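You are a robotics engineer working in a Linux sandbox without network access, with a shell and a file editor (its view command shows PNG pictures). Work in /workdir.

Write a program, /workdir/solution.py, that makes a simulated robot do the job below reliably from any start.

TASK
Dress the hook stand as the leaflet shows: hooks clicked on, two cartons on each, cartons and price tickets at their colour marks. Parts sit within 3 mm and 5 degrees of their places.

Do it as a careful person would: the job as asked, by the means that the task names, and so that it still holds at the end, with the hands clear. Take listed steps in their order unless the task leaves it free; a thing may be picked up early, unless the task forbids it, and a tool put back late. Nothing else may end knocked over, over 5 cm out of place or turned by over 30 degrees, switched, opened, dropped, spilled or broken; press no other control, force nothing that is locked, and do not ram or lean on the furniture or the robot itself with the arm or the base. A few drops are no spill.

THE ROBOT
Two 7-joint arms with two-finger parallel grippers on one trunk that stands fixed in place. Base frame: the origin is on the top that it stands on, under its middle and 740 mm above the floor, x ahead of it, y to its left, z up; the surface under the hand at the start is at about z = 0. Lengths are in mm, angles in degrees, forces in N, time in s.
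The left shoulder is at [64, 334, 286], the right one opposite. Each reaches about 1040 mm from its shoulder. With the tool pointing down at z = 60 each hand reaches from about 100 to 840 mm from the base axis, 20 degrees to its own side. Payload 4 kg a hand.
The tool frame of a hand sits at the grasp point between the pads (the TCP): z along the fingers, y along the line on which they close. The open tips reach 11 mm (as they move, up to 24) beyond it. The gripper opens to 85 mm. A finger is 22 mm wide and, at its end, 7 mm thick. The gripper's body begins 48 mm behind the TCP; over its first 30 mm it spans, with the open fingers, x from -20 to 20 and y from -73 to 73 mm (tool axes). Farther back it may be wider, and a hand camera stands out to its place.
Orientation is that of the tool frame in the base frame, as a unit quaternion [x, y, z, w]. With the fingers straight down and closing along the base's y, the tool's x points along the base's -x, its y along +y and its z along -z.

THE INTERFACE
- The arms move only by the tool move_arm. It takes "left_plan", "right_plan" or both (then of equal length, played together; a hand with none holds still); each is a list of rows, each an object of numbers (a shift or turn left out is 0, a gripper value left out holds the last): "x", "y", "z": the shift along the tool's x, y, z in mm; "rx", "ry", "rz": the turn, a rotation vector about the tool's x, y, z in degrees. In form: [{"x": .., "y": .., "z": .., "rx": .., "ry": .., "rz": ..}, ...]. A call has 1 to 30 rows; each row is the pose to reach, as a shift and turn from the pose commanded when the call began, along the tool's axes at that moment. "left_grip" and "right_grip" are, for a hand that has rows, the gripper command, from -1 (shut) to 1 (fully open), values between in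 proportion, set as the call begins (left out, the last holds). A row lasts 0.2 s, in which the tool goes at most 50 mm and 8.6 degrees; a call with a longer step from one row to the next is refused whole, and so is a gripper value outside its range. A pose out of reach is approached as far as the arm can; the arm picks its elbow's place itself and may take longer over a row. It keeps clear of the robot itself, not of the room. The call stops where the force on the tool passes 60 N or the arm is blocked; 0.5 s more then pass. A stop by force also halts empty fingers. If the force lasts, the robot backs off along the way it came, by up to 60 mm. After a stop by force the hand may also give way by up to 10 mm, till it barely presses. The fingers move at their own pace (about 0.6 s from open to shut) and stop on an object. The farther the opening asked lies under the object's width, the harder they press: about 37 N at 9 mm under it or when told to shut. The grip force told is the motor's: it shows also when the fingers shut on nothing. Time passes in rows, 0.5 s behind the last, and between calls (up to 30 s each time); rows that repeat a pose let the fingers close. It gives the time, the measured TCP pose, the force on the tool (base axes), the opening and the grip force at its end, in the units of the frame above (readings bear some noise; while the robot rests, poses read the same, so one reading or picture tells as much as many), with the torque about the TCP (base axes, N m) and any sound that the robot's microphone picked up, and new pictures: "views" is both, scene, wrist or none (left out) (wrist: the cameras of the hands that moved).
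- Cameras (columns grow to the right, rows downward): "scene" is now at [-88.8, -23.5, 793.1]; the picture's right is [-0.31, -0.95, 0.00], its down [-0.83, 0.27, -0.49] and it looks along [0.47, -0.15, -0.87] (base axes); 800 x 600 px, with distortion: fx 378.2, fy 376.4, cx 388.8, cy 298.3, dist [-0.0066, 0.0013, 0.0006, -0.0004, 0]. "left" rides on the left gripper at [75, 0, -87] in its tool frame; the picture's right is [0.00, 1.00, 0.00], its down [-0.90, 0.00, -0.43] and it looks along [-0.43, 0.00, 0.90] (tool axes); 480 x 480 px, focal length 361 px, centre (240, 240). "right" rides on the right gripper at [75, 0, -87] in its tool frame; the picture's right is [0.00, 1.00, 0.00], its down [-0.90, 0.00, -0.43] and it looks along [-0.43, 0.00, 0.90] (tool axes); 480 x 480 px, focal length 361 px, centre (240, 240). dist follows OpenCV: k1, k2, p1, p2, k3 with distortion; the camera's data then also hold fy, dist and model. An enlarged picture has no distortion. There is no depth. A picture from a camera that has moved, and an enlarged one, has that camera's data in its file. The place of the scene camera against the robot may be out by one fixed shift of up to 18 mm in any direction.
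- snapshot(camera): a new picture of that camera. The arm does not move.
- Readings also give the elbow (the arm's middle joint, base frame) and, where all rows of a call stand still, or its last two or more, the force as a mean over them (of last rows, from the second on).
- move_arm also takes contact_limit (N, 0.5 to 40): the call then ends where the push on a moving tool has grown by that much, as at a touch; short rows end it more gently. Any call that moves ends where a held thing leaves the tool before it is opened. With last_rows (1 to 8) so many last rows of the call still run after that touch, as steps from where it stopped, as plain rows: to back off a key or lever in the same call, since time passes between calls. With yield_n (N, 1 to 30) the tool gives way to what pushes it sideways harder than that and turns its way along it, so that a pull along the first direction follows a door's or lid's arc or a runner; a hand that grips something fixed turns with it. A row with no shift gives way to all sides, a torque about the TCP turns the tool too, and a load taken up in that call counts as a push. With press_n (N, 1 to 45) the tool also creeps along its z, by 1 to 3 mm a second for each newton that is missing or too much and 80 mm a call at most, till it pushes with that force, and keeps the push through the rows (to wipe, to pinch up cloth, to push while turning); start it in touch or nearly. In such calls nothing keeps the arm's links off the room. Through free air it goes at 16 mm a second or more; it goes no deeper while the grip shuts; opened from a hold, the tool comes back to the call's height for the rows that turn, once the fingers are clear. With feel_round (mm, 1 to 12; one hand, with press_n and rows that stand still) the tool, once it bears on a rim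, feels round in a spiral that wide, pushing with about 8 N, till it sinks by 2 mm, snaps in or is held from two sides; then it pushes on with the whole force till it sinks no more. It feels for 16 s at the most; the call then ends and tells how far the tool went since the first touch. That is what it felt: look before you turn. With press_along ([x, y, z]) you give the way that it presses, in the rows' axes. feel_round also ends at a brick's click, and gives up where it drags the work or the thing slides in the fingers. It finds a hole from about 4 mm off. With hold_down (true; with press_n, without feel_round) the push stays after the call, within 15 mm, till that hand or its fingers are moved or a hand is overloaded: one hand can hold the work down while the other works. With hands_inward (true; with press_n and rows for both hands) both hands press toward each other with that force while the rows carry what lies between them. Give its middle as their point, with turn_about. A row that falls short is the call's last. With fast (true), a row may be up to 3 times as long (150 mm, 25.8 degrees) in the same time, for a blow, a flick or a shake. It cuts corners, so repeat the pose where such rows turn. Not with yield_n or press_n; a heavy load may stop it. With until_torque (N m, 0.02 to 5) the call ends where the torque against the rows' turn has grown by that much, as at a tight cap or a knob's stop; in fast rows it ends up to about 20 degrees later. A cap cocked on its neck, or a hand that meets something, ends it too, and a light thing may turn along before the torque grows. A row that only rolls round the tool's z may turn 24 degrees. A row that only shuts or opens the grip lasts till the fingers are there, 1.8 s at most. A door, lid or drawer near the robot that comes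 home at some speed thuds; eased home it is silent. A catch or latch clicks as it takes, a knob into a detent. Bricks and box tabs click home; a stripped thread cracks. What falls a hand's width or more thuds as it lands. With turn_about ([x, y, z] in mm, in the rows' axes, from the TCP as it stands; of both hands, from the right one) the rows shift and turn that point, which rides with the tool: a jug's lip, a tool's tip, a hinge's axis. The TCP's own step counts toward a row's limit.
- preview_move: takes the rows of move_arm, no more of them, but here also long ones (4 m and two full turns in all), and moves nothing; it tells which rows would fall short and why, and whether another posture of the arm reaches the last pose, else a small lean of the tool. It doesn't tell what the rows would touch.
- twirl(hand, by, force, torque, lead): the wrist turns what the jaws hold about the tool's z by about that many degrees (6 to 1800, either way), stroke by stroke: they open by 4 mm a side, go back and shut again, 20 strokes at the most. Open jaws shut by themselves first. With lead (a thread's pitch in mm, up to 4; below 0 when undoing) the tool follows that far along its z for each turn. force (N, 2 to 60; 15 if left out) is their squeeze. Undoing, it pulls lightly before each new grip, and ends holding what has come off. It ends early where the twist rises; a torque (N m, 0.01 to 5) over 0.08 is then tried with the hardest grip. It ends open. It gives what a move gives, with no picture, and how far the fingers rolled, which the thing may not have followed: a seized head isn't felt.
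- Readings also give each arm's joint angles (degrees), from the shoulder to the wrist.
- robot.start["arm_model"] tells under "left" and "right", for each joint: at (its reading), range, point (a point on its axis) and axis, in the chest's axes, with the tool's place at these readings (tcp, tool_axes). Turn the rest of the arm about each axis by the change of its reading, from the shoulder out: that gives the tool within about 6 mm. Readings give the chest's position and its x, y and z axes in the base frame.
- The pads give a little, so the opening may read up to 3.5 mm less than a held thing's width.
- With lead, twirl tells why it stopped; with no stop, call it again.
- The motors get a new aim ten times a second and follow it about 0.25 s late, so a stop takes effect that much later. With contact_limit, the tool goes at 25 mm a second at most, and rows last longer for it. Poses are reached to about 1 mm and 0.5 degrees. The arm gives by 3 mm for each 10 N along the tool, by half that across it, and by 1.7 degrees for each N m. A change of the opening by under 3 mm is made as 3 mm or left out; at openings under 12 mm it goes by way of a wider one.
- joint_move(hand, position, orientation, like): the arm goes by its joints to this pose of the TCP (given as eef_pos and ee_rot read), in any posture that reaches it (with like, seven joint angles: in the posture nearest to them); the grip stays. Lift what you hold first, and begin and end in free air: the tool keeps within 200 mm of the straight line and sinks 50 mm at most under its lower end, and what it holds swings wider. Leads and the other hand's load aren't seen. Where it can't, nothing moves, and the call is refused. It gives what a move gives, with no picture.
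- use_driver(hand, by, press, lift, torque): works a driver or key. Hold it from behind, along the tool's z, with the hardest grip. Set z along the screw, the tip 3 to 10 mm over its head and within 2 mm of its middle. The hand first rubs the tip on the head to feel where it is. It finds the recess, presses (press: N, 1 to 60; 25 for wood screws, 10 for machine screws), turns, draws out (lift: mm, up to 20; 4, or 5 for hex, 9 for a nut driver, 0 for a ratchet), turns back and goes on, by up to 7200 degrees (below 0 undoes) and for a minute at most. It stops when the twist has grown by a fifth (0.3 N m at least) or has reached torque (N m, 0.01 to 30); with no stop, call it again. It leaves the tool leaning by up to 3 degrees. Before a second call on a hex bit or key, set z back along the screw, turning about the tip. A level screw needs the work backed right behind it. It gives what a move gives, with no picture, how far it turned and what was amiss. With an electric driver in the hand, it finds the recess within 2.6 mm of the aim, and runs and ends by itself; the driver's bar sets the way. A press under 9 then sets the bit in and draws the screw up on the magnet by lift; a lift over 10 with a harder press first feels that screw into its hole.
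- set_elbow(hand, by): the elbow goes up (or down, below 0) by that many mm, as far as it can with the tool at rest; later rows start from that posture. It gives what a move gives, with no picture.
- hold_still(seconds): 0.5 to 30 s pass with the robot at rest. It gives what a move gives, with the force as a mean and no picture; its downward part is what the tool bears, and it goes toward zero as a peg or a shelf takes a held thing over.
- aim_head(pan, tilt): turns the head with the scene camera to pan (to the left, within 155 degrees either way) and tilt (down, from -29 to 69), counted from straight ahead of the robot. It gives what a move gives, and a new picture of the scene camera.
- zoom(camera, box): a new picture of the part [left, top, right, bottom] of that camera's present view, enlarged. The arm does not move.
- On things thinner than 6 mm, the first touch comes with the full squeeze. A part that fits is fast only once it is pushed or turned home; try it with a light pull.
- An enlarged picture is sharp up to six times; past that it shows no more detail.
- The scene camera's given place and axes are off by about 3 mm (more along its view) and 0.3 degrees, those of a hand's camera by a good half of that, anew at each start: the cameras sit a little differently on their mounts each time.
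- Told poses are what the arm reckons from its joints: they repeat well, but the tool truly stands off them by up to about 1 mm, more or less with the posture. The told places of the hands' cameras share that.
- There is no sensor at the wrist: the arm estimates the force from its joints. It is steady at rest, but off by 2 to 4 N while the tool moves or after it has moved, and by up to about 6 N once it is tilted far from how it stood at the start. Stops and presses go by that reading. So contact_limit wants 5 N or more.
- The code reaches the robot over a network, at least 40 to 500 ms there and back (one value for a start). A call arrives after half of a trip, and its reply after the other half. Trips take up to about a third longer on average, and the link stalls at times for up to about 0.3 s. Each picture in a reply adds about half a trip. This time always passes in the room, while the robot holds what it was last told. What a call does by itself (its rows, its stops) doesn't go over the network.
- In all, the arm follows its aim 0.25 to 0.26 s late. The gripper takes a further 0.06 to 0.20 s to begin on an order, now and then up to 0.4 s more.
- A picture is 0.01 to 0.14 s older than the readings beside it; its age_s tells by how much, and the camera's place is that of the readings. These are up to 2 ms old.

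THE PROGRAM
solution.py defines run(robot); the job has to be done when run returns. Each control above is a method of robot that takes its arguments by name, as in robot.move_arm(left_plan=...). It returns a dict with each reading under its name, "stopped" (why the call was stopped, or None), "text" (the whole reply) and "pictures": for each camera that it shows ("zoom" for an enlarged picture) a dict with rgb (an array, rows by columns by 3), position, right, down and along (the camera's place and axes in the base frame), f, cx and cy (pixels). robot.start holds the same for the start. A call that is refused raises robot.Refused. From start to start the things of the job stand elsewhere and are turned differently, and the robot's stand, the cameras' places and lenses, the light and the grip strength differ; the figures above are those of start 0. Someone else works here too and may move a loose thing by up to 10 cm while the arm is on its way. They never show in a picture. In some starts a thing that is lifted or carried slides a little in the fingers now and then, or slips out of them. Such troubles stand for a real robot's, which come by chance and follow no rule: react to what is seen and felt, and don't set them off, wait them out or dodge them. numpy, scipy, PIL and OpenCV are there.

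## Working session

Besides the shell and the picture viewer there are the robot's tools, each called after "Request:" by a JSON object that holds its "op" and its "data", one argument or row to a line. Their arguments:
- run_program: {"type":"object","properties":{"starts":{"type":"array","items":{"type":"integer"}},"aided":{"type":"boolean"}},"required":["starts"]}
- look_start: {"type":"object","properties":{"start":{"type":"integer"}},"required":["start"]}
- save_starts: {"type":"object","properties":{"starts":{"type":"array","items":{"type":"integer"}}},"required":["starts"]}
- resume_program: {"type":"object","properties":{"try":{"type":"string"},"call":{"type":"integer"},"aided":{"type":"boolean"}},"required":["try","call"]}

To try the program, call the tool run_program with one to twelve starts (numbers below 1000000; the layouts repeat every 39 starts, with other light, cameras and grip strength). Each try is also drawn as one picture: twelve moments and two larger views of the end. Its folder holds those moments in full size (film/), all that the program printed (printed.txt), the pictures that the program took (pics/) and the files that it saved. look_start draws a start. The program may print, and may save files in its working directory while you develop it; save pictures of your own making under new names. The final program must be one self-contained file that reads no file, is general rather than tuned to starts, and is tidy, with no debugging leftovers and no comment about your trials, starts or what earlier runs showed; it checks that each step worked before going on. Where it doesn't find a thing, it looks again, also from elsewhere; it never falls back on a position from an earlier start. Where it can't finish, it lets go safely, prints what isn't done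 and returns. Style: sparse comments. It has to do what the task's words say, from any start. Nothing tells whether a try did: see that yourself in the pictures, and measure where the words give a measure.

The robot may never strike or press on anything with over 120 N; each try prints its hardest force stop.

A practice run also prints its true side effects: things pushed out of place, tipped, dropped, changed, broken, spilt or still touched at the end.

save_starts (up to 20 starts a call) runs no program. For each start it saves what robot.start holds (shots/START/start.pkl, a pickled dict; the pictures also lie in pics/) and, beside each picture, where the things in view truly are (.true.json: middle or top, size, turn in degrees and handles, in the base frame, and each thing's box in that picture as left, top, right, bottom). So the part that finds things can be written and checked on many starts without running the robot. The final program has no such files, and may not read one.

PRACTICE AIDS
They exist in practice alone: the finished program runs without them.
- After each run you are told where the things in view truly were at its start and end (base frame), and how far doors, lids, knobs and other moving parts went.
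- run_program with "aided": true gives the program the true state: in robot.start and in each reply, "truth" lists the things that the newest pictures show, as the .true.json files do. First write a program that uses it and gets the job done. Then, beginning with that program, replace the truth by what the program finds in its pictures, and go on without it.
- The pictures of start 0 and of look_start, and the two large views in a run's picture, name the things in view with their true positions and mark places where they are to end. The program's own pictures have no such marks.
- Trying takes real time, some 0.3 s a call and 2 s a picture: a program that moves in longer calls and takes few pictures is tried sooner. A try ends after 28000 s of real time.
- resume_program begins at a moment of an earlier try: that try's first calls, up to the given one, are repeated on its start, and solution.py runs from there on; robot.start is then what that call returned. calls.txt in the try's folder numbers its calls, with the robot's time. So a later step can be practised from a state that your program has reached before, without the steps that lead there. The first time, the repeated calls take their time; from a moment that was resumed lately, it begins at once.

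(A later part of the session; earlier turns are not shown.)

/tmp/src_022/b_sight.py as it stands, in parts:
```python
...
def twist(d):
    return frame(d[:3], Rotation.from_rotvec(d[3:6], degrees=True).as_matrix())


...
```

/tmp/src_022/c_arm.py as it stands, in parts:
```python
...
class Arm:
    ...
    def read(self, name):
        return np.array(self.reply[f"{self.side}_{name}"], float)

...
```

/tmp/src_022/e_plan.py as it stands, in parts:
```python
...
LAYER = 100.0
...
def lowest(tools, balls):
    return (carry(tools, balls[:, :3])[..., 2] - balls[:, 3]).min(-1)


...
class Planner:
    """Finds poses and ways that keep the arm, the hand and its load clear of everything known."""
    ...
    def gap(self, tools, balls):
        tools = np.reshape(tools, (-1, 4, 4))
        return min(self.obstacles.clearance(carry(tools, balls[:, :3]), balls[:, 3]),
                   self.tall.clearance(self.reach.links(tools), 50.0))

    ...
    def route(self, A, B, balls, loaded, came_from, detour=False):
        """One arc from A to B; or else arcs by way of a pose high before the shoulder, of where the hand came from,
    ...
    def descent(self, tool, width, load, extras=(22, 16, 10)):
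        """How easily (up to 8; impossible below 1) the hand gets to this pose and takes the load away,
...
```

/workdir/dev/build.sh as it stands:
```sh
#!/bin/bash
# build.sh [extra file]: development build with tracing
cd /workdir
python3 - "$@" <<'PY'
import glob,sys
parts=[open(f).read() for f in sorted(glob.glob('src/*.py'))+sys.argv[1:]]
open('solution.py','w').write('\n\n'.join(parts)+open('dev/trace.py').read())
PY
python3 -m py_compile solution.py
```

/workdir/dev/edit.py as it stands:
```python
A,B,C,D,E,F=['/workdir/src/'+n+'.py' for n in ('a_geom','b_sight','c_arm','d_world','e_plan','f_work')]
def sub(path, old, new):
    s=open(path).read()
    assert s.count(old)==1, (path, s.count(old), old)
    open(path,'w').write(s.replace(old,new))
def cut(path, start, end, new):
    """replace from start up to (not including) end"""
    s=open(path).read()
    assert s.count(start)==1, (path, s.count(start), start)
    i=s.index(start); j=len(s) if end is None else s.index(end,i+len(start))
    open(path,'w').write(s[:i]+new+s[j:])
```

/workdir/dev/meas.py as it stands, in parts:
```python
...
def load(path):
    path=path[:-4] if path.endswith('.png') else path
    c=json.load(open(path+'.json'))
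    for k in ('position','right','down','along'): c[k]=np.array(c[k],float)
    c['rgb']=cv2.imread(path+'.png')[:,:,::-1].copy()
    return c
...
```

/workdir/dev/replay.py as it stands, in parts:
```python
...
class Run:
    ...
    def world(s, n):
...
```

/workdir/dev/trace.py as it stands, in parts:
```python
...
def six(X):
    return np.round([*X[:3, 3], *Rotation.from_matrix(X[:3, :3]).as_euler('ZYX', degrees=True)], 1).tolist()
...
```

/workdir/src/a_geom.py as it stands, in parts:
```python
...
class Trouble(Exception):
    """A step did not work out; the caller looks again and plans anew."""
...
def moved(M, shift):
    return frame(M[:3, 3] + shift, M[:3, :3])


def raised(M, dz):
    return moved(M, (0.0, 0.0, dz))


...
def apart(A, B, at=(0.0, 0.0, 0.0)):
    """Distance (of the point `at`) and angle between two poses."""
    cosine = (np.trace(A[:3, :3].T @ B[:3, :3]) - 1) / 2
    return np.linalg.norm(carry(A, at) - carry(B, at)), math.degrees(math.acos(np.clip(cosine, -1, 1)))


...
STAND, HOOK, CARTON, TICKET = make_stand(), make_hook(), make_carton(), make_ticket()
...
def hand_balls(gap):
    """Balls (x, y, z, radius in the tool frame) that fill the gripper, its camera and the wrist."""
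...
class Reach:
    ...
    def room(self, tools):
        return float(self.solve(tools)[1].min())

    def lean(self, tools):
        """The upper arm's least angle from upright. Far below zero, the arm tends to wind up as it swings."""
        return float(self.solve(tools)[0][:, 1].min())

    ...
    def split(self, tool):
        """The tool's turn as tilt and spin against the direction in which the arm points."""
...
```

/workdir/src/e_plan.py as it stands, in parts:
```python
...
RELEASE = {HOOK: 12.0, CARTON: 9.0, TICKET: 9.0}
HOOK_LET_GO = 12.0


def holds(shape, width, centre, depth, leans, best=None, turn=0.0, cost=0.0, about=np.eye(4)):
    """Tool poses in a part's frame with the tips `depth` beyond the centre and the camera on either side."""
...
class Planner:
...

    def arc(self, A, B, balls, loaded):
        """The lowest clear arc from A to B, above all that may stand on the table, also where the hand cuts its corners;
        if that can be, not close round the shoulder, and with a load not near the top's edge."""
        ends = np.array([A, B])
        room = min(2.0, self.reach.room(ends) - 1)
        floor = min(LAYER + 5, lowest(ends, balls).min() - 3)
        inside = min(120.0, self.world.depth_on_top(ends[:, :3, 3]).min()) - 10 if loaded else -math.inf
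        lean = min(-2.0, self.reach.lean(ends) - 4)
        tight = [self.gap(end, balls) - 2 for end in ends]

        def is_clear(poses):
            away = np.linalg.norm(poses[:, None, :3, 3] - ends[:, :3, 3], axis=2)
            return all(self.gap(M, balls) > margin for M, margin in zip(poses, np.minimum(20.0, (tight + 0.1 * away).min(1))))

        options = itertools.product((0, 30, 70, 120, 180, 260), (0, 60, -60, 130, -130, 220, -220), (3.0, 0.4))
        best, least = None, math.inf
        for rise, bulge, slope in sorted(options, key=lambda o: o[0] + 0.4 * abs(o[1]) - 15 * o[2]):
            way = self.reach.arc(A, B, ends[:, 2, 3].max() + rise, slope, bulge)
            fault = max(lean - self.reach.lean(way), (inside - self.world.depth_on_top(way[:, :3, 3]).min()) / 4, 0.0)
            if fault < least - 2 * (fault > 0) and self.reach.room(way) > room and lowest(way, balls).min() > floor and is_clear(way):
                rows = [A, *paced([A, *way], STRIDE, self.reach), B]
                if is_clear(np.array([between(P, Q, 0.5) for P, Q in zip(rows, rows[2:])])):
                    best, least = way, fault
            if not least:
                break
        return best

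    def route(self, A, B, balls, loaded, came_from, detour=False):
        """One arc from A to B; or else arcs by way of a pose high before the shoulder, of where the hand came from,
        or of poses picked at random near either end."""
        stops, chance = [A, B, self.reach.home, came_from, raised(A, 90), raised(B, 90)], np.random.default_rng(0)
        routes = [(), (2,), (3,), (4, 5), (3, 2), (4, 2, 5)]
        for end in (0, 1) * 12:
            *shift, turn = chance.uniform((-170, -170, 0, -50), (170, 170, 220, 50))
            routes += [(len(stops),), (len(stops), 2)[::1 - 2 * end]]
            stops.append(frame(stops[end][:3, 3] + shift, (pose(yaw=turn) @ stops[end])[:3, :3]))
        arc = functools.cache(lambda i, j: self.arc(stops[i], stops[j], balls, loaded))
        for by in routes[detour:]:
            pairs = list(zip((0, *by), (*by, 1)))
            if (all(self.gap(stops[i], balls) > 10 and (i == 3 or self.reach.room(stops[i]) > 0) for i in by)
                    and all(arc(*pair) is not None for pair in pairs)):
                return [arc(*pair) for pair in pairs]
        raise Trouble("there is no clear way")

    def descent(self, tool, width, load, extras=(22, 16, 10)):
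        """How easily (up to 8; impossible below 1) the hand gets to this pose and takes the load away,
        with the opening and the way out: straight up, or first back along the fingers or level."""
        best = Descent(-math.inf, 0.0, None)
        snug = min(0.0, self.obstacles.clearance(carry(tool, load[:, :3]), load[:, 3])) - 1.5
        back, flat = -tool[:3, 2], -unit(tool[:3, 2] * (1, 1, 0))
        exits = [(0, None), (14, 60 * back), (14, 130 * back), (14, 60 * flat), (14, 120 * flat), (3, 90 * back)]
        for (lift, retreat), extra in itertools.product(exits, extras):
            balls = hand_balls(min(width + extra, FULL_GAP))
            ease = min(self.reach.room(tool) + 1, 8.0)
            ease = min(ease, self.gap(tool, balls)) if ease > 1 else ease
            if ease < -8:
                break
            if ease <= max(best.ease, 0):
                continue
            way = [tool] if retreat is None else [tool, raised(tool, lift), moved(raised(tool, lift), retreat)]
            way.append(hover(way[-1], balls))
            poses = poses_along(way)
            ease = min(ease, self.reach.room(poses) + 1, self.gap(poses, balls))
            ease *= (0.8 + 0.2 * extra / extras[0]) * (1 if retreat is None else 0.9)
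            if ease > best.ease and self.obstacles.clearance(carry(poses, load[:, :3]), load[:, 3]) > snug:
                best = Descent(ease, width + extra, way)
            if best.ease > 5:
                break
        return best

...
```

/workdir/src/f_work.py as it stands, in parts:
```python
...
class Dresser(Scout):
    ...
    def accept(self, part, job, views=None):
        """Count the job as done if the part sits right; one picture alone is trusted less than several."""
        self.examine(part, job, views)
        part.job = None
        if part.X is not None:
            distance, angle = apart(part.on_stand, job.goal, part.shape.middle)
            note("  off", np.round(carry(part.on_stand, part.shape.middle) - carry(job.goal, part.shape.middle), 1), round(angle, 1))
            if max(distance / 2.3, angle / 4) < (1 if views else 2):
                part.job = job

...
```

```bash
cd /workdir; python3 - <<'EOF'
import sys; sys.path.insert(0,'dev')
from edit import *
sub(E,'''    def arc(self, A, B, balls, loaded):
''','''    def arc(self, A, B, balls, loaded, options=ARCS):
''')
sub(E,'''        options = itertools.product((0, 30, 70, 120, 180, 260), (0, 60, -60, 130, -130, 220, -220), (3.0, 0.4))
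        best, least = None, math.inf
        for rise, bulge, slope in sorted(options, key=lambda o: o[0] + 0.4 * abs(o[1]) - 15 * o[2]):
''','''        best, least = None, math.inf
        for rise, bulge, slope in options:
''')
sub(E,'''HOOK_LET_GO = 12.0
''','''HOOK_LET_GO = 12.0
ARCS = sorted(itertools.product((0, 30, 70, 120, 180, 260), (0, 60, -60, 130, -130, 220, -220), (3.0, 0.4)),
              key=lambda arc: arc[0] + 0.4 * abs(arc[1]) - 15 * arc[2])
''')
cut(E,'''    def route(self''','''    def descent(self''','''    def route(self, A, B, balls, loaded, came_from, detour=False):
        """One arc from A to B; or else arcs by way of a pose high before the shoulder, or of where the hand came from."""
        stops = [A, B, self.reach.home, came_from, raised(A, 90), raised(B, 90)]
        arc = functools.cache(lambda i, j: self.arc(stops[i], stops[j], balls, loaded))
        for by in [(), (2,), (3,), (4, 5), (3, 2), (4, 2, 5)][detour:]:
            pairs = list(zip((0, *by), (*by, 1)))
            if (all(self.gap(stops[i], balls) > 10 and (i == 3 or self.reach.room(stops[i]) > 0) for i in by)
                    and all(arc(*pair) is not None for pair in pairs)):
                return [arc(*pair) for pair in pairs]
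        return self.feel_out(A, B, balls, loaded)

    def feel_out(self, A, B, balls, loaded):
        """Grow plain arcs from both ends toward poses picked at random, until they meet."""
        chance, trees = np.random.default_rng(0), ([(A, [])], [(B, [])])
        direct = self.reach.arc(A, B, max(A[2, 3], B[2, 3]), 0.4, 0.0)
        for _ in range(1500):
            stray = chance.uniform((-220, -220, -60, -30, -30, -60), (220, 220, 220, 30, 30, 60)) * chance.uniform(0.2, 1)
            M = moved(direct[int(chance.beta(0.5, 0.5) * (len(direct) - 1))] @ twist([0, 0, 0, *stray[3:]]), stray[:3])
            if self.reach.room(M) < 2 or self.reach.lean(M) < -10 or lowest(M, balls) < LAYER + 8 or self.gap(M, balls) < 12:
                continue
            for tree in trees:
                for near, arcs in sorted(tree, key=lambda node: np.dot(apart(node[0], M), (1, 3)) + 60 * len(node[1]))[:2]:
                    way = self.arc(near, M, balls, loaded, [(0, 0, 0.4), (0, 0, 3.0)])
                    if way is not None:
                        tree.append((M, [*arcs, np.array([near, *way])]))
                        break
            if trees[0][-1][0] is trees[1][-1][0]:
                return trees[0][-1][1] + [way[::-1] for way in trees[1][-1][1][::-1]]
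        raise Trouble("there is no clear way")

''')
EOF
cat > /tmp/rt.py <<'EOF'
import sys,time; sys.path.insert(0,'/workdir/dev')
from replay import *
r=Run('022_start2')
W=r.world(377)
A,B=pickle.load(open('/tmp/AB.pkl','rb'))
P=Planner(W.reach,W,()); balls=np.vstack([hand_balls(59),hand_balls(60)])
for a,b in ((A,B),(B,A),(W.reach.home,B)):
    t=time.time()
    try:
        ways=P.feel_out(a,b,balls,False); print(len(ways),[six(w[-1]) for w in ways], [round(W.reach.lean(w)) for w in ways])
    except Trouble as e: print(e)
    print(time.time()-t)
EOF
time python3 /tmp/rt.py
```

```text
6 [[311.9, -289.9, 283.6, 39.3, 31.6, 178.4], [172.7, -230.6, 334.9, 34.4, 23.3, 172.1], [119.2, -180.5, 217.1, 86.4, 15.9, 150.9], [58.1, -226.3, 157.7, 86.9, 21.5, 150.6], [40.0, -202.1, 166.3, 145.3, 51.0, 171.6], [-41.6, -119.0, 135.6, 175.6, 37.6, 179.8]] [17, -3, -7, 4, 16, 28]
1.8112845420837402
7 [[12.2, -167.2, 160.5, 164.5, 41.5, -177.4], [103.0, -186.8, 177.2, 154.8, 25.4, -171.4], [83.3, -204.5, 176.9, 87.6, 15.7, 165.3], [272.8, -149.5, 233.5, 44.6, 22.4, -176.1], [294.0, -175.0, 231.5, 46.7, 27.5, 179.9], [299.2, -271.9, 205.7, 27.5, 27.5, -165.3], [349.3, -291.6, 147.2, 0.2, 35.2, 178.8]] [25, 8, 2, -3, 18, 19, 23]
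4.200207710266113
4 [[265.3, -265.1, 318.6, 19.3, 19.0, -179.6], [211.9, -190.3, 239.5, 144.3, 17.1, -176.0], [89.5, -197.4, 238.9, 141.9, 25.5, 171.0], [-41.6, -119.0, 135.6, 175.6, 37.6, 179.8]] [2, -7, -9, -6]
0.2879526615142822
real	0m7.799s
user	0m7.861s
sys	0m0.104s
```

```bash
cd /workdir; cat > /tmp/off.py <<'EOF'
import re,glob,sys,numpy as np
np.set_printoptions(suppress=True,precision=2,linewidth=160)
for kind in ('carton','ticket'):
    rows=[]
    for f in sorted(sum((glob.glob(f'/workdir/runs/{p}*/trace.txt') for p in sys.argv[1:]),[])):
        L=open(f).read().split('\n')
        for i,l in enumerate(L):
            if '  off' in l and kind in L[i-1]:
                multi = 'examine' in L[i-3] or 'examine' in L[min(i+1,len(L)-1)]
                if multi:
                    v=[float(x) for x in re.findall(r'-?\d+\.\d*',l.split('off')[1])]
                    rows.append(v)
                    if max(np.linalg.norm(v[:3])/2.3,v[3]/4)>0.75: print(f.split('/')[-2],L[i-1][:110],v)
    R=np.array(rows); print(kind,len(R),R.mean(0),R.std(0))
EOF
python3 /tmp/off.py 017 020 022 016_start5 016_start7 016_start8
```

```text
016_start7 [301  628.5]   examine back yellow carton [3.6, 0.3, 0.5, -0.4, -1.8, -0.2] [  0.91 149.     0.86] 1 [2.2, 0.4, 0.5, 1.9]
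017_start11 [134  314.2]   examine back red carton [-0.8, 0.9, 0.2, 0.2, -0.8, -0.1] [  0.88 270.     0.85] 1 [-1.5, 1.0, 0.2, 0.9]
017_start11 [192  442.5]   examine back yellow carton [3.0, -0.6, 0.3, -0.8, -1.6, 0.0] [  0.93 126.     0.84] 1 [1.7, -0.6, 0.3, 1.8]
017_start15 [222  643.3]   examine front red carton [-1.0, 0.2, 0.2, 0.1, -0.9, -0.1] [  0.93 195.     0.88] 1 [-1.7, 0.3, 0.2, 1.0]
020_start3 [496 1423.4]   examine front red carton [-6.6, 0.5, -0.4, -0.7, -0.9, 0.2] [  0.9  181.     0.88] 2 [-7.3, 0.4, -0.4, 1.2]
020_start3 [496 1423.4]   examine back green carton [-5.1, 0.4, 0.0, 1.1, -1.3, -0.1] [  0.81 264.     0.98] 1 [-6.2, 0.4, -0.0, 1.7]
020_start3 [496 1423.4]   examine back yellow carton [-4.7, 0.2, -0.5, -0.8, 0.1, -0.0] [  0.84 165.     0.89] 1 [-4.6, 0.3, -0.5, 0.8]
020_start3 [496 1423.4]   examine back red carton [-2.8, 0.3, 0.1, 0.3, -1.4, 0.0] [  0.93 145.     0.94] 1 [-3.9, 0.3, 0.1, 1.5]
020_start3 [496 1423.4]   examine front green carton [-6.2, 1.2, -0.2, 0.8, -0.8, -0.2] [  0.86 176.     0.85] 3 [-6.8, 1.3, -0.2, 1.1]
020_start3 [496 1423.4]   examine back blue carton [-12.9, 0.1, 0.3, -0.4, -0.2, 0.2] [  0.77 345.     0.89] 13 [-13.0, -0.1, 0.3, 0.5]
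020_start3 [496 1423.4]   examine front yellow carton [-8.7, 0.3, -1.2, 0.0, -2.5, 0.1] [  0.91 180.     0.82] 2 [-10.7, 0.2, -1.2, 2.5]
carton 339 [-0.22  0.08  0.09  1.14] [1.33 0.49 0.23 0.41]
017_start10 [276  824.1]   examine green ticket [-0.5, -0.4, -1.7, 0.5, 0.5, -0.4] [  0.9  105.     0.76] 1 [-0.3, -0.3, -1.7, 0.9]
017_start12 [232  592.5]   examine yellow ticket [1.8, 0.7, -0.7, 2.1, -1.7, -1.1] [  0.88 112.     0.85] 1 [1.2, 1.0, -0.8, 2.9]
017_start15 [222  643.3]   examine red ticket [0.5, 1.1, -1.7, 0.4, -2.6, 0.2] [  0.83 125.     0.55] 1 [-0.4, 1.0, -1.7, 2.6]
017_start15 [222  643.3]   examine green ticket [0.6, 0.9, -1.6, 0.5, -2.8, 1.1] [ 0.89 98.    0.7 ] 1 [-0.4, 0.6, -1.6, 3.1]
017_start9 [301  751.2]   examine green ticket [0.0, 0.9, -1.6, -0.5, 0.1, 0.4] [  0.91 101.     0.68] 1 [0.1, 0.8, -1.6, 0.7]
020_start3 [608 1711.9]   examine yellow ticket [-1.0, -0.9, -1.4, 0.1, 1.2, 0.1] [  0.9  118.     0.54] 1 [-0.6, -0.9, -1.4, 1.2]
020_start3 [620 1736.3]   examine yellow ticket [-1.8, -1.0, 0.6, 0.7, 3.0, -1.2] [  0.87 119.     0.59] 8 [-0.9, -0.6, 0.6, 3.3]
020_start3 [657 1860.0]   examine red ticket [-0.8, -0.5, -1.7, -0.5, 0.0, 0.1] [  0.79 119.     0.51] 3 [-0.8, -0.5, -1.7, 0.5]
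020_start3 [657 1860.0]   examine blue ticket [-0.7, 0.3, -1.6, 0.1, -0.1, -0.3] [  0.73 103.     0.77] 10 [-0.7, 0.4, -1.6, 0.4]
020_start3 [657 1860.0]   examine yellow ticket [-2.4, -2.3, -0.3, 0.8, 3.5, -3.0] [  0.85 113.     0.55] 7 [-1.3, -1.3, -0.4, 4.7]
020_start3 [734 2146.8]   examine yellow ticket [-0.4, -0.9, -1.6, 0.1, 0.5, -0.2] [  0.85 118.     0.48] 5 [-0.2, -0.9, -1.6, 0.6]
022_start16 [406  900.6]   examine green ticket [0.1, 1.0, -1.9, 0.3, -0.8, 0.1] [ 0.64 98.    0.62] 10 [-0.2, 1.0, -1.9, 0.9]
022_start2 [433  768.2]   examine red ticket [0.4, 0.9, -1.7, -0.4, -1.2, 0.6] [  0.87 119.     0.57] 1 [0.0, 0.7, -1.7, 1.4]
022_start2 [433  768.2]   examine green ticket [0.2, 0.9, -1.7, 0.4, -1.0, 0.3] [ 0.72 97.    0.64] 10 [-0.1, 0.8, -1.7, 1.1]
022_start2 [433  768.2]   examine yellow ticket [-0.6, 0.6, -1.8, 0.7, 0.1, -0.2] [  0.87 111.     0.62] 1 [-0.6, 0.7, -1.8, 0.8]
ticket 69 [-0.21  0.06 -1.25  1.06] [0.39 0.55 0.37 0.75]
```

```bash
cd /workdir; python3 - <<'EOF'
import sys; sys.path.insert(0,'dev')
from edit import *
sub(F,'''            distance, angle = apart(part.on_stand, job.goal, part.shape.middle)
''','''            sunk = max(0.0, (job.goal - part.on_stand)[2, 3]) if part.shape is TICKET else 0.0
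            distance, angle = apart(raised(part.on_stand, sunk), job.goal, part.shape.middle)
''')
sub(F,'''        """Count the job as done if the part sits right; one picture alone is trusted less than several."""''',
'''        """Count the job as done if the part sits right (a ticket can't sit too low); one picture is trusted less than several."""''')
EOF
dev/build.sh; cp -r src /tmp/src_023
```

```text
(no output)
```

Request:
{"op": "run_program", "data": {
  "starts": [17,18,19,20,21,22]
}}

```text
start 17: the program ran to its end; ended at 645 s after 366 calls; force stops 0; side effects: none; picture: runs/023_start17/film.png
truly, at the start (base frame, mm): plaster carton middle [429.0, -623.0, 49.0], turned -24.0 degrees; plaster carton middle [198.0, 162.0, 49.0], turned -100.0 degrees; plaster ticket middle [106.0, -111.0, 27.0], turned 97.0 degrees; floss carton middle [446.0, 43.0, 49.0], turned 139.0 degrees; floss carton middle [210.0, -754.0, 49.0], turned -74.0 degrees; floss ticket middle [178.0, -102.0, 27.0], turned 97.0 degrees; bud carton middle [319.0, -763.0, 49.0], turned 129.0 degrees; bud carton middle [270.0, 217.0, 49.0], turned 152.0 degrees; bud ticket middle [70.0, -115.0, 27.0], turned 97.0 degrees; hair tie carton middle [343.0, 313.0, 49.0], turned -139.0 degrees; hair tie carton middle [431.0, -562.0, 49.0], turned 25.0 degrees; hair tie ticket middle [142.0, -106.0, 27.0], turned 97.0 degrees; loop hook middle [315.0, -570.0, 11.0], turned 82.0 degrees; loop hook middle [184.0, -508.0, 11.0], turned 71.0 degrees; loop hook middle [202.0, -633.0, 11.0], turned 63.0 degrees; loop hook middle [347.0, 40.0, 11.0], turned 61.0 degrees
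truly, at the end (base frame, mm): plaster carton middle [282.0, -378.0, 116.0], turned 90.0 degrees; plaster carton middle [311.0, -379.0, 119.0], turned -90.0 degrees; plaster ticket middle [373.0, -379.0, 31.0], turned 90.0 degrees; floss carton middle [310.0, -293.0, 119.0], turned 90.0 degrees; floss carton middle [283.0, -293.0, 117.0], turned -90.0 degrees; floss ticket middle [374.0, -292.0, 31.0], turned 90.0 degrees; bud carton middle [282.0, -207.0, 116.0], turned 90.0 degrees; bud carton middle [310.0, -206.0, 119.0], turned 90.0 degrees; bud ticket middle [373.0, -207.0, 31.0], turned 91.0 degrees; hair tie carton middle [310.0, -121.0, 119.0], turned -90.0 degrees; hair tie carton middle [283.0, -121.0, 117.0], turned 91.0 degrees; hair tie ticket middle [373.0, -121.0, 31.0], turned 91.0 degrees; loop hook middle [294.0, -120.0, 165.0], turned 91.0 degrees; loop hook middle [294.0, -293.0, 165.0], turned 90.0 degrees; loop hook middle [294.0, -378.0, 165.0], turned 91.0 degrees; loop hook middle [294.0, -207.0, 165.0], turned 90.0 degrees
The stand is dressed.
calls 366 clock 645.1 cpu 71

start 18: the program ran to its end; ended at 584 s after 303 calls; force stops 0; side effects: none; picture: runs/023_start18/film.png
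truly, at the start (base frame, mm): plaster carton middle [484.0, -582.0, 49.0], turned -112.0 degrees; plaster carton middle [254.0, 230.0, 49.0], turned -174.0 degrees; plaster ticket middle [170.0, 83.0, 27.0], turned 109.0 degrees; floss carton middle [474.0, 222.0, 49.0], turned -101.0 degrees; floss ticket middle [238.0, 107.0, 27.0], turned 109.0 degrees; bud carton middle [421.0, -698.0, 49.0], turned -109.0 degrees; bud carton middle [311.0, 52.0, 49.0], turned 30.0 degrees; bud ticket middle [136.0, 71.0, 27.0], turned 109.0 degrees; hair tie carton middle [318.0, 293.0, 49.0], turned -26.0 degrees; hair tie carton middle [310.0, -600.0, 49.0], turned 58.0 degrees; hair tie ticket middle [204.0, 95.0, 27.0], turned 109.0 degrees; loop hook middle [407.0, -503.0, 11.0], turned 86.0 degrees; loop hook middle [388.0, -433.0, 11.0], turned 98.0 degrees; loop hook middle [269.0, -485.0, 11.0], turned 97.0 degrees; loop hook middle [419.0, 49.0, 11.0], turned 88.0 degrees; hook stand middle [355.0, -200.0, 90.0], turned 90.0 degrees
truly, at the end (base frame, mm): plaster carton middle [332.0, -329.0, 116.0], turned -90.0 degrees; plaster carton middle [361.0, -329.0, 119.0], turned 90.0 degrees; plaster ticket middle [424.0, -329.0, 31.0], turned 90.0 degrees; floss carton middle [332.0, -243.0, 116.0], turned 90.0 degrees; floss carton middle [360.0, -243.0, 119.0], turned -90.0 degrees; floss ticket middle [423.0, -244.0, 31.0], turned 89.0 degrees; bud carton middle [361.0, -156.0, 119.0], turned 90.0 degrees; bud carton middle [332.0, -157.0, 116.0], turned -91.0 degrees; bud ticket middle [423.0, -156.0, 31.0], turned 90.0 degrees; hair tie carton middle [361.0, -71.0, 119.0], turned 90.0 degrees; hair tie carton middle [333.0, -71.0, 117.0], turned 90.0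 degrees; hair tie ticket middle [423.0, -72.0, 31.0], turned 89.0 degrees; loop hook middle [344.0, -328.0, 165.0], turned 91.0 degrees; loop hook middle [344.0, -70.0, 165.0], turned 91.0 degrees; loop hook middle [344.0, -243.0, 165.0], turned 90.0 degrees; loop hook middle [344.0, -157.0, 165.0], turned 90.0 degrees
The stand is dressed.
calls 303 clock 584.1 cpu 45

start 19: the program ran to its end; ended at 2459 s after 734 calls; force stops 0; side effects: none; picture: runs/023_start19/film.png
truly, at the start (base frame, mm): plaster carton middle [357.0, -197.0, 49.0], turned -171.0 degrees; plaster carton middle [180.0, 671.0, 49.0], turned -94.0 degrees; plaster ticket middle [77.0, 507.0, 27.0], turned 67.0 degrees; floss carton middle [378.0, 564.0, 49.0], turned 79.0 degrees; floss carton middle [255.0, -307.0, 49.0], turned -64.0 degrees; floss ticket middle [143.0, 478.0, 27.0], turned 67.0 degrees; bud carton middle [365.0, -280.0, 49.0], turned 83.0 degrees; bud carton middle [244.0, 598.0, 49.0], turned 37.0 degrees; bud ticket middle [43.0, 521.0, 27.0], turned 67.0 degrees; hair tie carton middle [275.0, 686.0, 49.0], turned -134.0 degrees; hair tie carton middle [262.0, -212.0, 49.0], turned -141.0 degrees; hair tie ticket middle [110.0, 493.0, 27.0], turned 67.0 degrees; loop hook middle [293.0, -111.0, 11.0], turned 88.0 degrees; loop hook middle [138.0, -58.0, 11.0], turned 59.0 degrees; loop hook middle [125.0, -164.0, 11.0], turned 62.0 degrees; loop hook middle [279.0, 460.0, 11.0], turned 73.0 degrees
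truly, at the end (base frame, mm): plaster carton middle [259.0, -161.0, 11.0], turned -90.0 degrees; plaster carton middle [182.0, -99.0, 49.0], turned -90.0 degrees; floss carton middle [183.0, 157.0, 117.0], turned -90.0 degrees; floss carton middle [210.0, 157.0, 119.0], turned -90.0 degrees; bud carton middle [182.0, 243.0, 116.0], turned -90.0 degrees; bud carton middle [210.0, 244.0, 119.0], turned -90.0 degrees; bud ticket middle [43.0, 521.0, 27.0], turned 67.0 degrees; hair tie carton middle [210.0, 329.0, 119.0], turned 90.0 degrees; hair tie carton middle [182.0, 330.0, 116.0], turned 90.0 degrees; loop hook middle [90.0, 71.0, 46.0], turned 68.0 degrees; loop hook middle [194.0, 243.0, 165.0], turned 90.0 degrees; loop hook middle [194.0, 329.0, 165.0], turned 90.0 degrees; loop hook middle [194.0, 157.0, 165.0], turned 90.0 degrees; hook stand middle [205.0, 200.0, 90.0], turned 90.0 degrees
Stopped: the back red carton can't be fitted.
Not done: back red carton, front red carton, red ticket, green ticket, blue ticket, yellow ticket.
calls 734 clock 2459.1 cpu 3411

start 20: the program ran to its end; ended at 677 s after 401 calls; force stops 0; side effects: none; picture: runs/023_start20/film.png
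truly, at the start (base frame, mm): plaster carton middle [339.0, -657.0, 49.0], turned 28.0 degrees; plaster carton middle [294.0, 109.0, 49.0], turned -175.0 degrees; plaster ticket middle [16.0, -118.0, 27.0], turned 69.0 degrees; floss carton middle [350.0, 44.0, 49.0], turned 101.0 degrees; floss carton middle [163.0, -779.0, 49.0], turned 152.0 degrees; floss ticket middle [83.0, -145.0, 27.0], turned 69.0 degrees; bud carton middle [364.0, -783.0, 49.0], turned 55.0 degrees; bud carton middle [165.0, 43.0, 49.0], turned 112.0 degrees; bud ticket middle [-17.0, -105.0, 27.0], turned 69.0 degrees; hair tie carton middle [381.0, 165.0, 49.0], turned -86.0 degrees; hair tie ticket middle [50.0, -131.0, 27.0], turned 69.0 degrees; loop hook middle [359.0, -528.0, 11.0], turned 95.0 degrees; loop hook middle [218.0, -559.0, 11.0], turned 62.0 degrees; loop hook middle [76.0, -608.0, 11.0], turned 112.0 degrees; loop hook middle [252.0, -46.0, 11.0], turned 120.0 degrees
truly, at the end (base frame, mm): plaster carton middle [232.0, -429.0, 116.0], turned 90.0 degrees; plaster carton middle [261.0, -429.0, 119.0], turned 90.0 degrees; plaster ticket middle [323.0, -429.0, 31.0], turned -91.0 degrees; floss carton middle [260.0, -343.0, 119.0], turned 90.0 degrees; floss carton middle [232.0, -343.0, 116.0], turned 90.0 degrees; floss ticket middle [323.0, -343.0, 31.0], turned -90.0 degrees; bud carton middle [233.0, -256.0, 117.0], turned 89.0 degrees; bud carton middle [261.0, -257.0, 119.0], turned 90.0 degrees; bud ticket middle [323.0, -257.0, 31.0], turned -90.0 degrees; hair tie carton middle [233.0, -171.0, 117.0], turned -90.0 degrees; hair tie carton middle [262.0, -171.0, 119.0], turned 90.0 degrees; hair tie ticket middle [323.0, -171.0, 31.0], turned -91.0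 degrees; loop hook middle [244.0, -429.0, 165.0], turned 90.0 degrees; loop hook middle [244.0, -257.0, 165.0], turned 90.0 degrees; loop hook middle [244.0, -171.0, 165.0], turned 90.0 degrees; loop hook middle [244.0, -343.0, 165.0], turned 91.0 degrees
The stand is dressed.
calls 401 clock 676.5 cpu 71

start 21: the program ran to its end; ended at 554 s after 297 calls; force stops 0; side effects: none; picture: runs/023_start21/film.png
truly, at the start (base frame, mm): plaster carton middle [384.0, -610.0, 49.0], turned -68.0 degrees; plaster carton middle [214.0, 208.0, 49.0], turned 79.0 degrees; plaster ticket middle [133.0, 20.0, 27.0], turned 100.0 degrees; floss carton middle [349.0, 130.0, 49.0], turned -77.0 degrees; floss ticket middle [204.0, 33.0, 27.0], turned 100.0 degrees; bud carton middle [338.0, -737.0, 49.0], turned -70.0 degrees; bud carton middle [257.0, 134.0, 49.0], turned -110.0 degrees; bud ticket middle [98.0, 13.0, 27.0], turned 100.0 degrees; hair tie carton middle [385.0, 206.0, 49.0], turned 72.0 degrees; hair tie carton middle [285.0, -544.0, 49.0], turned -1.0 degrees; hair tie ticket middle [169.0, 26.0, 27.0], turned 100.0 degrees; loop hook middle [377.0, -495.0, 11.0], turned 106.0 degrees; loop hook middle [102.0, -612.0, 11.0], turned 98.0 degrees; loop hook middle [324.0, -6.0, 11.0], turned 88.0 degrees; hook stand middle [255.0, -250.0, 90.0], turned 90.0 degrees
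truly, at the end (base frame, mm): plaster carton middle [261.0, -379.0, 119.0], turned -90.0 degrees; plaster carton middle [233.0, -380.0, 117.0], turned 90.0 degrees; plaster ticket middle [323.0, -380.0, 31.0], turned 89.0 degrees; floss carton middle [232.0, -293.0, 116.0], turned 90.0 degrees; floss carton middle [260.0, -293.0, 119.0], turned 90.0 degrees; floss ticket middle [323.0, -293.0, 31.0], turned 89.0 degrees; bud carton middle [232.0, -208.0, 116.0], turned -90.0 degrees; bud carton middle [260.0, -208.0, 119.0], turned -90.0 degrees; bud ticket middle [323.0, -207.0, 31.0], turned 90.0 degrees; hair tie carton middle [232.0, -121.0, 116.0], turned -90.0 degrees; hair tie carton middle [261.0, -121.0, 119.0], turned 91.0 degrees; hair tie ticket middle [323.0, -122.0, 31.0], turned 89.0 degrees; loop hook middle [244.0, -379.0, 165.0], turned 90.0 degrees; loop hook middle [244.0, -207.0, 165.0], turned 90.0 degrees; loop hook middle [244.0, -120.0, 165.0], turned 91.0 degrees; loop hook middle [244.0, -292.0, 165.0], turned 91.0 degrees
The stand is dressed.
calls 297 clock 553.7 cpu 45

start 22: the program ran to its end; ended at 645 s after 350 calls; force stops 0; side effects: none; picture: runs/023_start22/film.png
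truly, at the start (base frame, mm): plaster carton middle [500.0, -626.0, 49.0], turned -40.0 degrees; plaster carton middle [290.0, 289.0, 49.0], turned 138.0 degrees; plaster ticket middle [127.0, 10.0, 27.0], turned 67.0 degrees; floss carton middle [470.0, 123.0, 49.0], turned 151.0 degrees; floss carton middle [353.0, -763.0, 49.0], turned 0.0 degrees; floss ticket middle [193.0, -18.0, 27.0], turned 67.0 degrees; bud carton middle [482.0, -750.0, 49.0], turned 10.0 degrees; bud carton middle [272.0, 72.0, 49.0], turned -16.0 degrees; bud ticket middle [94.0, 25.0, 27.0], turned 67.0 degrees; hair tie carton middle [366.0, 160.0, 49.0], turned 66.0 degrees; hair tie carton middle [383.0, -555.0, 49.0], turned 168.0 degrees; hair tie ticket middle [160.0, -4.0, 27.0], turned 67.0 degrees; loop hook middle [480.0, -506.0, 11.0], turned 91.0 degrees; loop hook middle [249.0, -523.0, 11.0], turned 77.0 degrees; loop hook middle [292.0, -638.0, 11.0], turned 87.0 degrees; loop hook middle [415.0, 53.0, 11.0], turned 78.0 degrees
truly, at the end (base frame, mm): plaster carton middle [360.0, -379.0, 119.0], turned -90.0 degrees; plaster carton middle [332.0, -379.0, 116.0], turned -90.0 degrees; plaster ticket middle [423.0, -379.0, 31.0], turned 90.0 degrees; floss carton middle [361.0, -293.0, 119.0], turned -90.0 degrees; floss carton middle [333.0, -293.0, 117.0], turned -90.0 degrees; floss ticket middle [423.0, -293.0, 31.0], turned 90.0 degrees; bud carton middle [333.0, -207.0, 116.0], turned -90.0 degrees; bud carton middle [360.0, -207.0, 119.0], turned -90.0 degrees; bud ticket middle [423.0, -207.0, 31.0], turned -90.0 degrees; hair tie carton middle [333.0, -121.0, 117.0], turned -90.0 degrees; hair tie carton middle [361.0, -121.0, 119.0], turned 90.0 degrees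; hair tie ticket middle [423.0, -121.0, 31.0], turned 91.0 degrees; loop hook middle [344.0, -121.0, 165.0], turned 90.0 degrees; loop hook middle [344.0, -379.0, 165.0], turned 90.0 degrees; loop hook middle [344.0, -207.0, 165.0], turned 90.0 degrees; loop hook middle [344.0, -293.0, 165.0], turned 90.0 degrees
The stand is dressed.
calls 350 clock 645.2 cpu 74
```

```bash
cd /workdir; python3 dev/sum.py 023 | cut -c1-250; grep -n "=====\|TROUBLE\|trouble\|dropped\| !" runs/023_start19/trace.txt | cut -c1-170 | head -90
```

```text
## 023_start17 [366  645.1]
   hook at the gr | [ 88  176.2]   ! NATURAL DROP
   hook at the green mark | [ 93  181.3] plan press metal [255.6, -293.7, 151.1, -0.5, -0.1, 0.3] None None None None
   back red carton | [146  262.4]   load False [0.1, 0.1, -6.1, -0.1, 0.3, 0.1] [  0.96 122.     0.92] 1
   back red carto | [146  262.4] trouble the part has slid
   back red carton | [151  269.5]   load False [0.1, 0.1, -5.4, 0.0, -0.2, 0.1] [  0.92 123.     0.9 ] 1
   back red carto | [151  269.5] trouble the part has slid
   back green carton | [170  300.1]   load False [-0.5, -0.2, -3.7, -0.0, 0.5, -0.2] [  0.94 121.     0.73] 1
   back green carton | [172  306.1]   load False [-0.7, -0.0, -3.8, 0.0, 1.6, -0.0] [  0.85 123.     0.64] 1
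   back green car | [172  306.1] trouble the part has slid
   green ticket | [287  512.6] plan shift green [179.0, -102.7, 8.0, -173.9, 0.0, 0.4] 1.9 [-90.0, 20.0, 180.0] (25, 2) [220.0, 60.0, 0.0, 179.8, 0.0, 0.0]
   yellow ticket | [330  587.5] plan shift yellow [142.8, -107.0, 7.4, 6.5, 0.3, -0.3] 2.0 [90.0, 8.0, 180.0] (25, 2) [220.0, 60.0, 0.0, -0.2, 0.0, 0.0]
   yellow ticket | [366  645.1]   off [ 0.4  1.2 -1.8] 0.6
## 023_start18 [303  584.1]
   back yellow carton | [140  281.4]   load False [8.6, 0.1, -0.6, -0.2, -2.4, 0.0] [  0.59 124.     0.8 ] 1
   back yellow ca | [140  281.4] trouble the part has slid
   back yellow ca | [143  287.4] TROUBLE the part can't be fitted as it is held
   front blue carton | [198  382.1] plan shift blue [421.2, -697.8, -0.3, 161.1, 0.1, 0.0] 2.0 [-90.0, 12.0, 180.0] (44, 2) [380.0, -620.0, 0.0, 0.1, 0.0, 0.0]
   front yellow c | [240  467.0]   preview right hand would fall short: row 24, 25, 26, 27 (row 24: joint 6, 7 at its end (1 is at the shoulder); shor
## 023_start19 [734 2459.1]
   back blue cart | [179  387.5]   preview left hand would fall short: row 24, 25, 26 (row 24: joint 4, 5, 6 at its end (1 is at the shoulder); short 
   front yellow carton | [301  638.0]   off [3.  0.8 0.7] 2.0
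   back red carton | [301  638.0] plan unhang red [210.0, 70.4, 70.4, -0.6, -0.5, -0.0] 21.2 [0.0, 25.0, 180.0] (76, 2) None
   back red carton | [315  668.4] plan shift red [186.0, 71.4, 68.4, 0.1, -2.0, 0.0] -15.5 [0.0, 68.0, 180.0] (76, 2) [31.0, -214.4, 11.0, -130.1, -90.0, 0.0]
   back red carto | [322  711.6]   ! stopped in row 1 (left hand): the force on the tool changed by as much as was asked; the commanded pose now lies 
   back red carto | [323  712.9] TROUBLE the part is stuck
   back red carton | [325  716.3] plan shift red [182.7, 71.1, 67.9, 0.5, -0.6, -0.1] -20.0 [0.0, 64.0, 180.0] (76, 2) [31.0, -214.4, 11.0, -130.1, -90.0, 0.0]
   back red carto | [328  751.8] TROUBLE the hand met something
   back red carto | [338  773.3]   made out 372 red [182.5, 71.3, 68.4, 1.6, -1.1, 0.1]
   back red carton | [338  773.3] plan shift red [182.5, 71.3, 68.4, 1.6, -1.1, 0.1] -21.2 [0.0, 68.0, 180.0] (70, 2) [255.0, -99.9, 11.0, 179.9, -90.0, 0.0]
   back red carto | [344  814.8] TROUBLE there is no clear way
   back red carto | [345  838.5] aside there is no clear way
   back red carton | [356  898.9] plan shift red [345.0, -100.1, 11.0, -0.1, -90.0, 0.0] -8.0 [0.0, 88.0, 180.0] (76, 2) [255.0, -99.9, 11.0, 179.9, -90.0, 0.0]
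   back red carto | [363  942.2]   preview left hand would fall short: row 23, 24 (row 23: joint 6, 7 at its end (1 is at the shoulder); short by 1.0 
   back red carton | [374  964.5] plan shift red [255.0, -99.9, 11.0, 179.9, -90.0, 0.0] -8.0 [0.0, 88.0, 180.0] (76, 2) [255.0, -99.9, 11.0, 179.9, -90.0, 0.0]
   back red carton | [387 1018.6] plan shift red [255.0, -99.9, 11.0, 179.9, -90.0, 0.0] -8.0 [0.0, 88.0, 180.0] (76, 2) [255.0, -99.9, 11.0, 179.9, -90.0, 0.0]
   back red carton | [400 1072.5] plan shift red [255.0, -99.9, 11.0, 179.9, -90.0, 0.0] -8.0 [0.0, 88.0, 180.0] (76, 2) [255.0, -99.9, 11.0, 179.9, -90.0, 0.0]
   back red carton | [413 1126.3] plan shift red [255.0, -99.9, 11.0, 179.9, -90.0, 0.0] -8.0 [0.0, 88.0, 180.0] (76, 2) [255.0, -99.9, 11.0, 179.9, -90.0, 0.0]
   back red carton | [426 1180.2] plan shift red [255.0, -99.9, 11.0, 179.9, -90.0, 0.0] -8.0 [0.0, 88.0, 180.0] (76, 2) [255.0, -99.9, 11.0, 179.9, -90.0, 0.0]
   back red carton | [439 1234.1] plan shift red [255.0, -99.9, 11.0, 179.9, -90.0, 0.0] -8.0 [0.0, 88.0, 180.0] (76, 2) [255.0, -99.9, 11.0, 179.9, -90.0, 0.0]
   back red carton | [452 1287.9] plan shift red [255.0, -99.9, 11.0, 179.9, -90.0, 0.0] -8.0 [0.0, 88.0, 180.0] (76, 2) [255.0, -99.9, 11.0, 179.9, -90.0, 0.0]
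   back red carton | [465 1341.5] plan shift red [255.0, -99.9, 11.0, 179.9, -90.0, 0.0] -8.0 [0.0, 88.0, 180.0] (76, 2) [255.0, -99.9, 11.0, 179.9, -90.0, 0.0]
   back red carton | [478 1395.3] plan shift red [255.0, -99.9, 11.0, 179.9, -90.0, 0.0] -8.0 [0.0, 88.0, 180.0] (76, 2) [255.0, -99.9, 11.0, 179.9, -90.0, 0.0]
   back red carton | [491 1448.4] plan shift red [255.0, -99.9, 11.0, 179.9, -90.0, 0.0] -8.0 [0.0, 88.0, 180.0] (76, 2) [255.0, -99.9, 11.0, 179.9, -90.0, 0.0]
   back red carton | [504 1501.7] plan shift red [255.0, -99.9, 11.0, 179.9, -90.0, 0.0] -8.0 [0.0, 88.0, 180.0] (76, 2) [255.0, -99.9, 11.0, 179.9, -90.0, 0.0]
   back red carton | [517 1555.8] plan shift red [255.0, -99.9, 11.0, 179.9, -90.0, 0.0] -8.0 [0.0, 88.0, 180.0] (76, 2) [255.0, -99.9, 11.0, 179.9, -90.0, 0.0]
   back red carton | [530 1609.0] plan shift red [255.0, -99.9, 11.0, 179.9, -90.0, 0.0] -8.0 [0.0, 88.0, 180.0] (76, 2) [255.0, -99.9, 11.0, 179.9, -90.0, 0.0]
   back red carton | [543 1662.8] plan shift red [255.0, -99.9, 11.0, 179.9, -90.0, 0.0] -8.0 [0.0, 88.0, 180.0] (76, 2) [255.0, -99.9, 11.0, 179.9, -90.0, 0.0]
   back red carton | [556 1716.2] plan shift red [255.0, -99.9, 11.0, 179.9, -90.0, 0.0] -8.0 [0.0, 88.0, 180.0] (76, 2) [255.0, -99.9, 11.0, 179.9, -90.0, 0.0]
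   back red carton | [569 1770.1] plan shift red [255.0, -99.9, 11.0, 179.9, -90.0, 0.0] -8.0 [0.0, 88.0, 180.0] (76, 2) [255.0, -99.9, 11.0, 179.9, -90.0, 0.0]
   back red carton | [582 1823.5] plan shift red [255.0, -99.9, 11.0, 179.9, -90.0, 0.0] -8.0 [0.0, 88.0, 180.0] (76, 2) [255.0, -99.9, 11.0, 179.9, -90.0, 0.0]
   back red carton | [595 1877.3] plan shift red [255.0, -99.9, 11.0, 179.9, -90.0, 0.0] -8.0 [0.0, 88.0, 180.0] (76, 2) [255.0, -99.9, 11.0, 179.9, -90.0, 0.0]
   back red carton | [608 1930.6] plan shift red [255.0, -99.9, 11.0, 179.9, -90.0, 0.0] -8.0 [0.0, 88.0, 180.0] (76, 2) [255.0, -99.9, 11.0, 179.9, -90.0, 0.0]
   back red carton | [621 1984.2] plan shift red [255.0, -99.9, 11.0, 179.9, -90.0, 0.0] -8.0 [0.0, 88.0, 180.0] (76, 2) [255.0, -99.9, 11.0, 179.9, -90.0, 0.0]
   back red carton | [634 2038.1] plan shift red [255.0, -99.9, 11.0, 179.9, -90.0, 0.0] -8.0 [0.0, 88.0, 180.0] (76, 2) [255.0, -99.9, 11.0, 179.9, -90.0, 0.0]
   back red carton | [647 2091.7] plan shift red [255.0, -99.9, 11.0, 179.9, -90.0, 0.0] -8.0 [0.0, 88.0, 180.0] (76, 2) [255.0, -99.9, 11.0, 179.9, -90.0, 0.0]
   back red carton | [660 2145.2] plan shift red [255.0, -99.9, 11.0, 179.9, -90.0, 0.0] -8.0 [0.0, 88.0, 180.0] (76, 2) [255.0, -99.9, 11.0, 179.9, -90.0, 0.0]
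   back red carton | [673 2198.3] plan shift red [255.0, -99.9, 11.0, 179.9, -90.0, 0.0] -8.0 [0.0, 88.0, 180.0] (76, 2) [255.0, -99.9, 11.0, 179.9, -90.0, 0.0]
   back red carton | [686 2252.0] plan shift red [255.0, -99.9, 11.0, 179.9, -90.0, 0.0] -8.0 [0.0, 88.0, 180.0] (76, 2) [255.0, -99.9, 11.0, 179.9, -90.0, 0.0]
   back red carton | [699 2305.4] plan shift red [255.0, -99.9, 11.0, 179.9, -90.0, 0.0] -8.0 [0.0, 88.0, 180.0] (76, 2) [255.0, -99.9, 11.0, 179.9, -90.0, 0.0]
   back red carton | [712 2359.3] plan shift red [255.0, -99.9, 11.0, 179.9, -90.0, 0.0] -8.0 [0.0, 88.0, 180.0] (76, 2) [255.0, -99.9, 11.0, 179.9, -90.0, 0.0]
   back red carton | [725 2412.6] plan shift red [255.0, -99.9, 11.0, 179.9, -90.0, 0.0] -8.0 [0.0, 88.0, 180.0] (76, 2) [255.0, -99.9, 11.0, 179.9, -90.0, 0.0]
   back red carto | [730 2452.7] TROUBLE the grip missed
## 023_start20 [401  676.5]
    | [ 45   92.8]   preview right hand would fall short: row 23, 24 (row 23: joint 6, 7 at its end (1 is at the shoulder); short by 1.0
   red ticket | [278  478.2] plan shift red [15.7, -117.5, 7.8, 158.1, -0.0, -0.3] -7.4 [90.0, -4.0, 180.0] (25, 2) [220.0, 60.0, 0.0, -0.0, 0.0, 0.0]
   green ticket | [326  561.6]   load False [-3.7, 1.0, 0.2, 0.4, -0.0, 0.3] [ 0.92 76.    0.74] 1
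   blue ticket | [339  579.1] plan shift blue [-18.3, -104.6, 7.9, 158.2, 0.0, -0.2] -4.0 [90.0, -4.0, 180.0] (25, 2) [220.0, 60.0, 0.0, -0.0, 0.0, 0.0]
   yellow ticket | [401  676.5]   off [-0.  -0.5 -2. ] 1.3
## 023_start21 [297  553.7]
   hook at the gr | [ 47  101.5]   lost metal [115.7, -498.3, 0.5, -2.7, 4.9, 0.2] [ 0.75 28.    0.12]
   hook at the bl | [ 65  131.5]   made out 284 metal [116.6, -498.9, 0.7, -3.2, 5.3, -1.5]
## 023_start22 [350  645.2]
    | [  7   21.8] seek stand [303.5, -251.0, 0.2, -0.0, -0.0, -0.0] [   0.88 1165.      0.94]
   green ticket | [261  482.7] plan shift green [192.5, -16.8, 8.0, 156.5, 0.2, -0.0] 2.0 [0.0, 0.0, 180.0] (72, 2) [340.0, 60.0, 0.0, -0.0, 0.0, 0.0]
   green ticket | [265  491.2] TROUBLE the part is not as it seemed
   green ticket | [274  507.3]   made out 176 green [191.9, -17.6, 7.1, -23.0, -0.0, 0.6]
   green ticket | [274  507.3] plan shift green [191.9, -17.6, 7.1, -23.0, -0.0, 0.6] 2.0 [0.0, 0.0, 180.0] (72, 2) [340.0, 60.0, 0.0, -0.0, 0.0, 0.0]
   blue ticket | [299  554.6] plan shift blue [92.4, 24.3, 7.1, 156.4, -0.0, -0.2] 0.4 [-90.0, 24.0, 180.0] (25, 4) [180.0, 140.0, 0.0, 25.0, 0.0, 0.0]
   blue ticket | [312  579.5]   load False [-0.1, 5.1, -2.2, -0.2, -0.2, 3.7] [ 0.88 48.    0.76] 1
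   yellow ticket | [344  638.0]   off [-0.7  0.4  2.5] 0.8
   yellow ticket | [350  645.2]   off [ 0.4  1.  -1.7] 0.9
59:[ 71  172.4] ===== hook at the red mark
73:[ 86  205.7]   ! stopped in row 3 (left hand): the force on the tool changed by as much as was asked; the commanded pose now lies on the row's line, as far along as th
75:[ 88  208.6] ===== hook at the green mark
89:[106  241.9]   ! stopped in row 3 (left hand): the force on the tool changed by as much as was asked; the commanded pose now lies on the row's line, as far along as th
91:[108  244.8] ===== hook at the blue mark
105:[124  276.6]   ! stopped in row 3 (left hand): the force on the tool changed by as much as was asked; the commanded pose now lies on the row's line, as far along as t
107:[126  279.5] ===== hook at the yellow mark
121:[144  313.0]   ! stopped in row 3 (left hand): the force on the tool changed by as much as was asked; the commanded pose now lies on the row's line, as far along as t
123:[146  316.0] ===== back red carton
139:[161  349.5] ===== back green carton
155:[178  387.5] ===== back blue carton
172:[199  432.9] ===== back yellow carton
202:[225  487.5] ===== front red carton
218:[243  523.6] ===== front green carton
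234:[256  553.2] ===== front blue carton
250:[276  591.3] ===== front yellow carton
288:[301  638.0] ===== back red carton
300:[322  711.6]   ! stopped in row 1 (left hand): the force on the tool changed by as much as was asked; the commanded pose now lies on the row's line, as far along as t
301:[323  712.9] TROUBLE the part is stuck
302:[325  716.3] ===== back red carton
306:[328  751.8]   ! stopped in row 3 (left hand): the force on the tool changed by as much as was asked; the commanded pose now lies on the row's line, as far along as t
307:[328  751.8] TROUBLE the hand met something
308:[330  755.6] ===== back red carton
328:[344  814.8] TROUBLE there is no clear way
329:[345  838.5]   !  ['heard: thud']
333:[356  898.9] ===== back red carton
391:[465 1341.5] ===== back red carton
448:[569 1770.1] ===== back red carton
505:[673 2198.3] ===== back red carton
538:[730 2452.7] TROUBLE the grip missed
```

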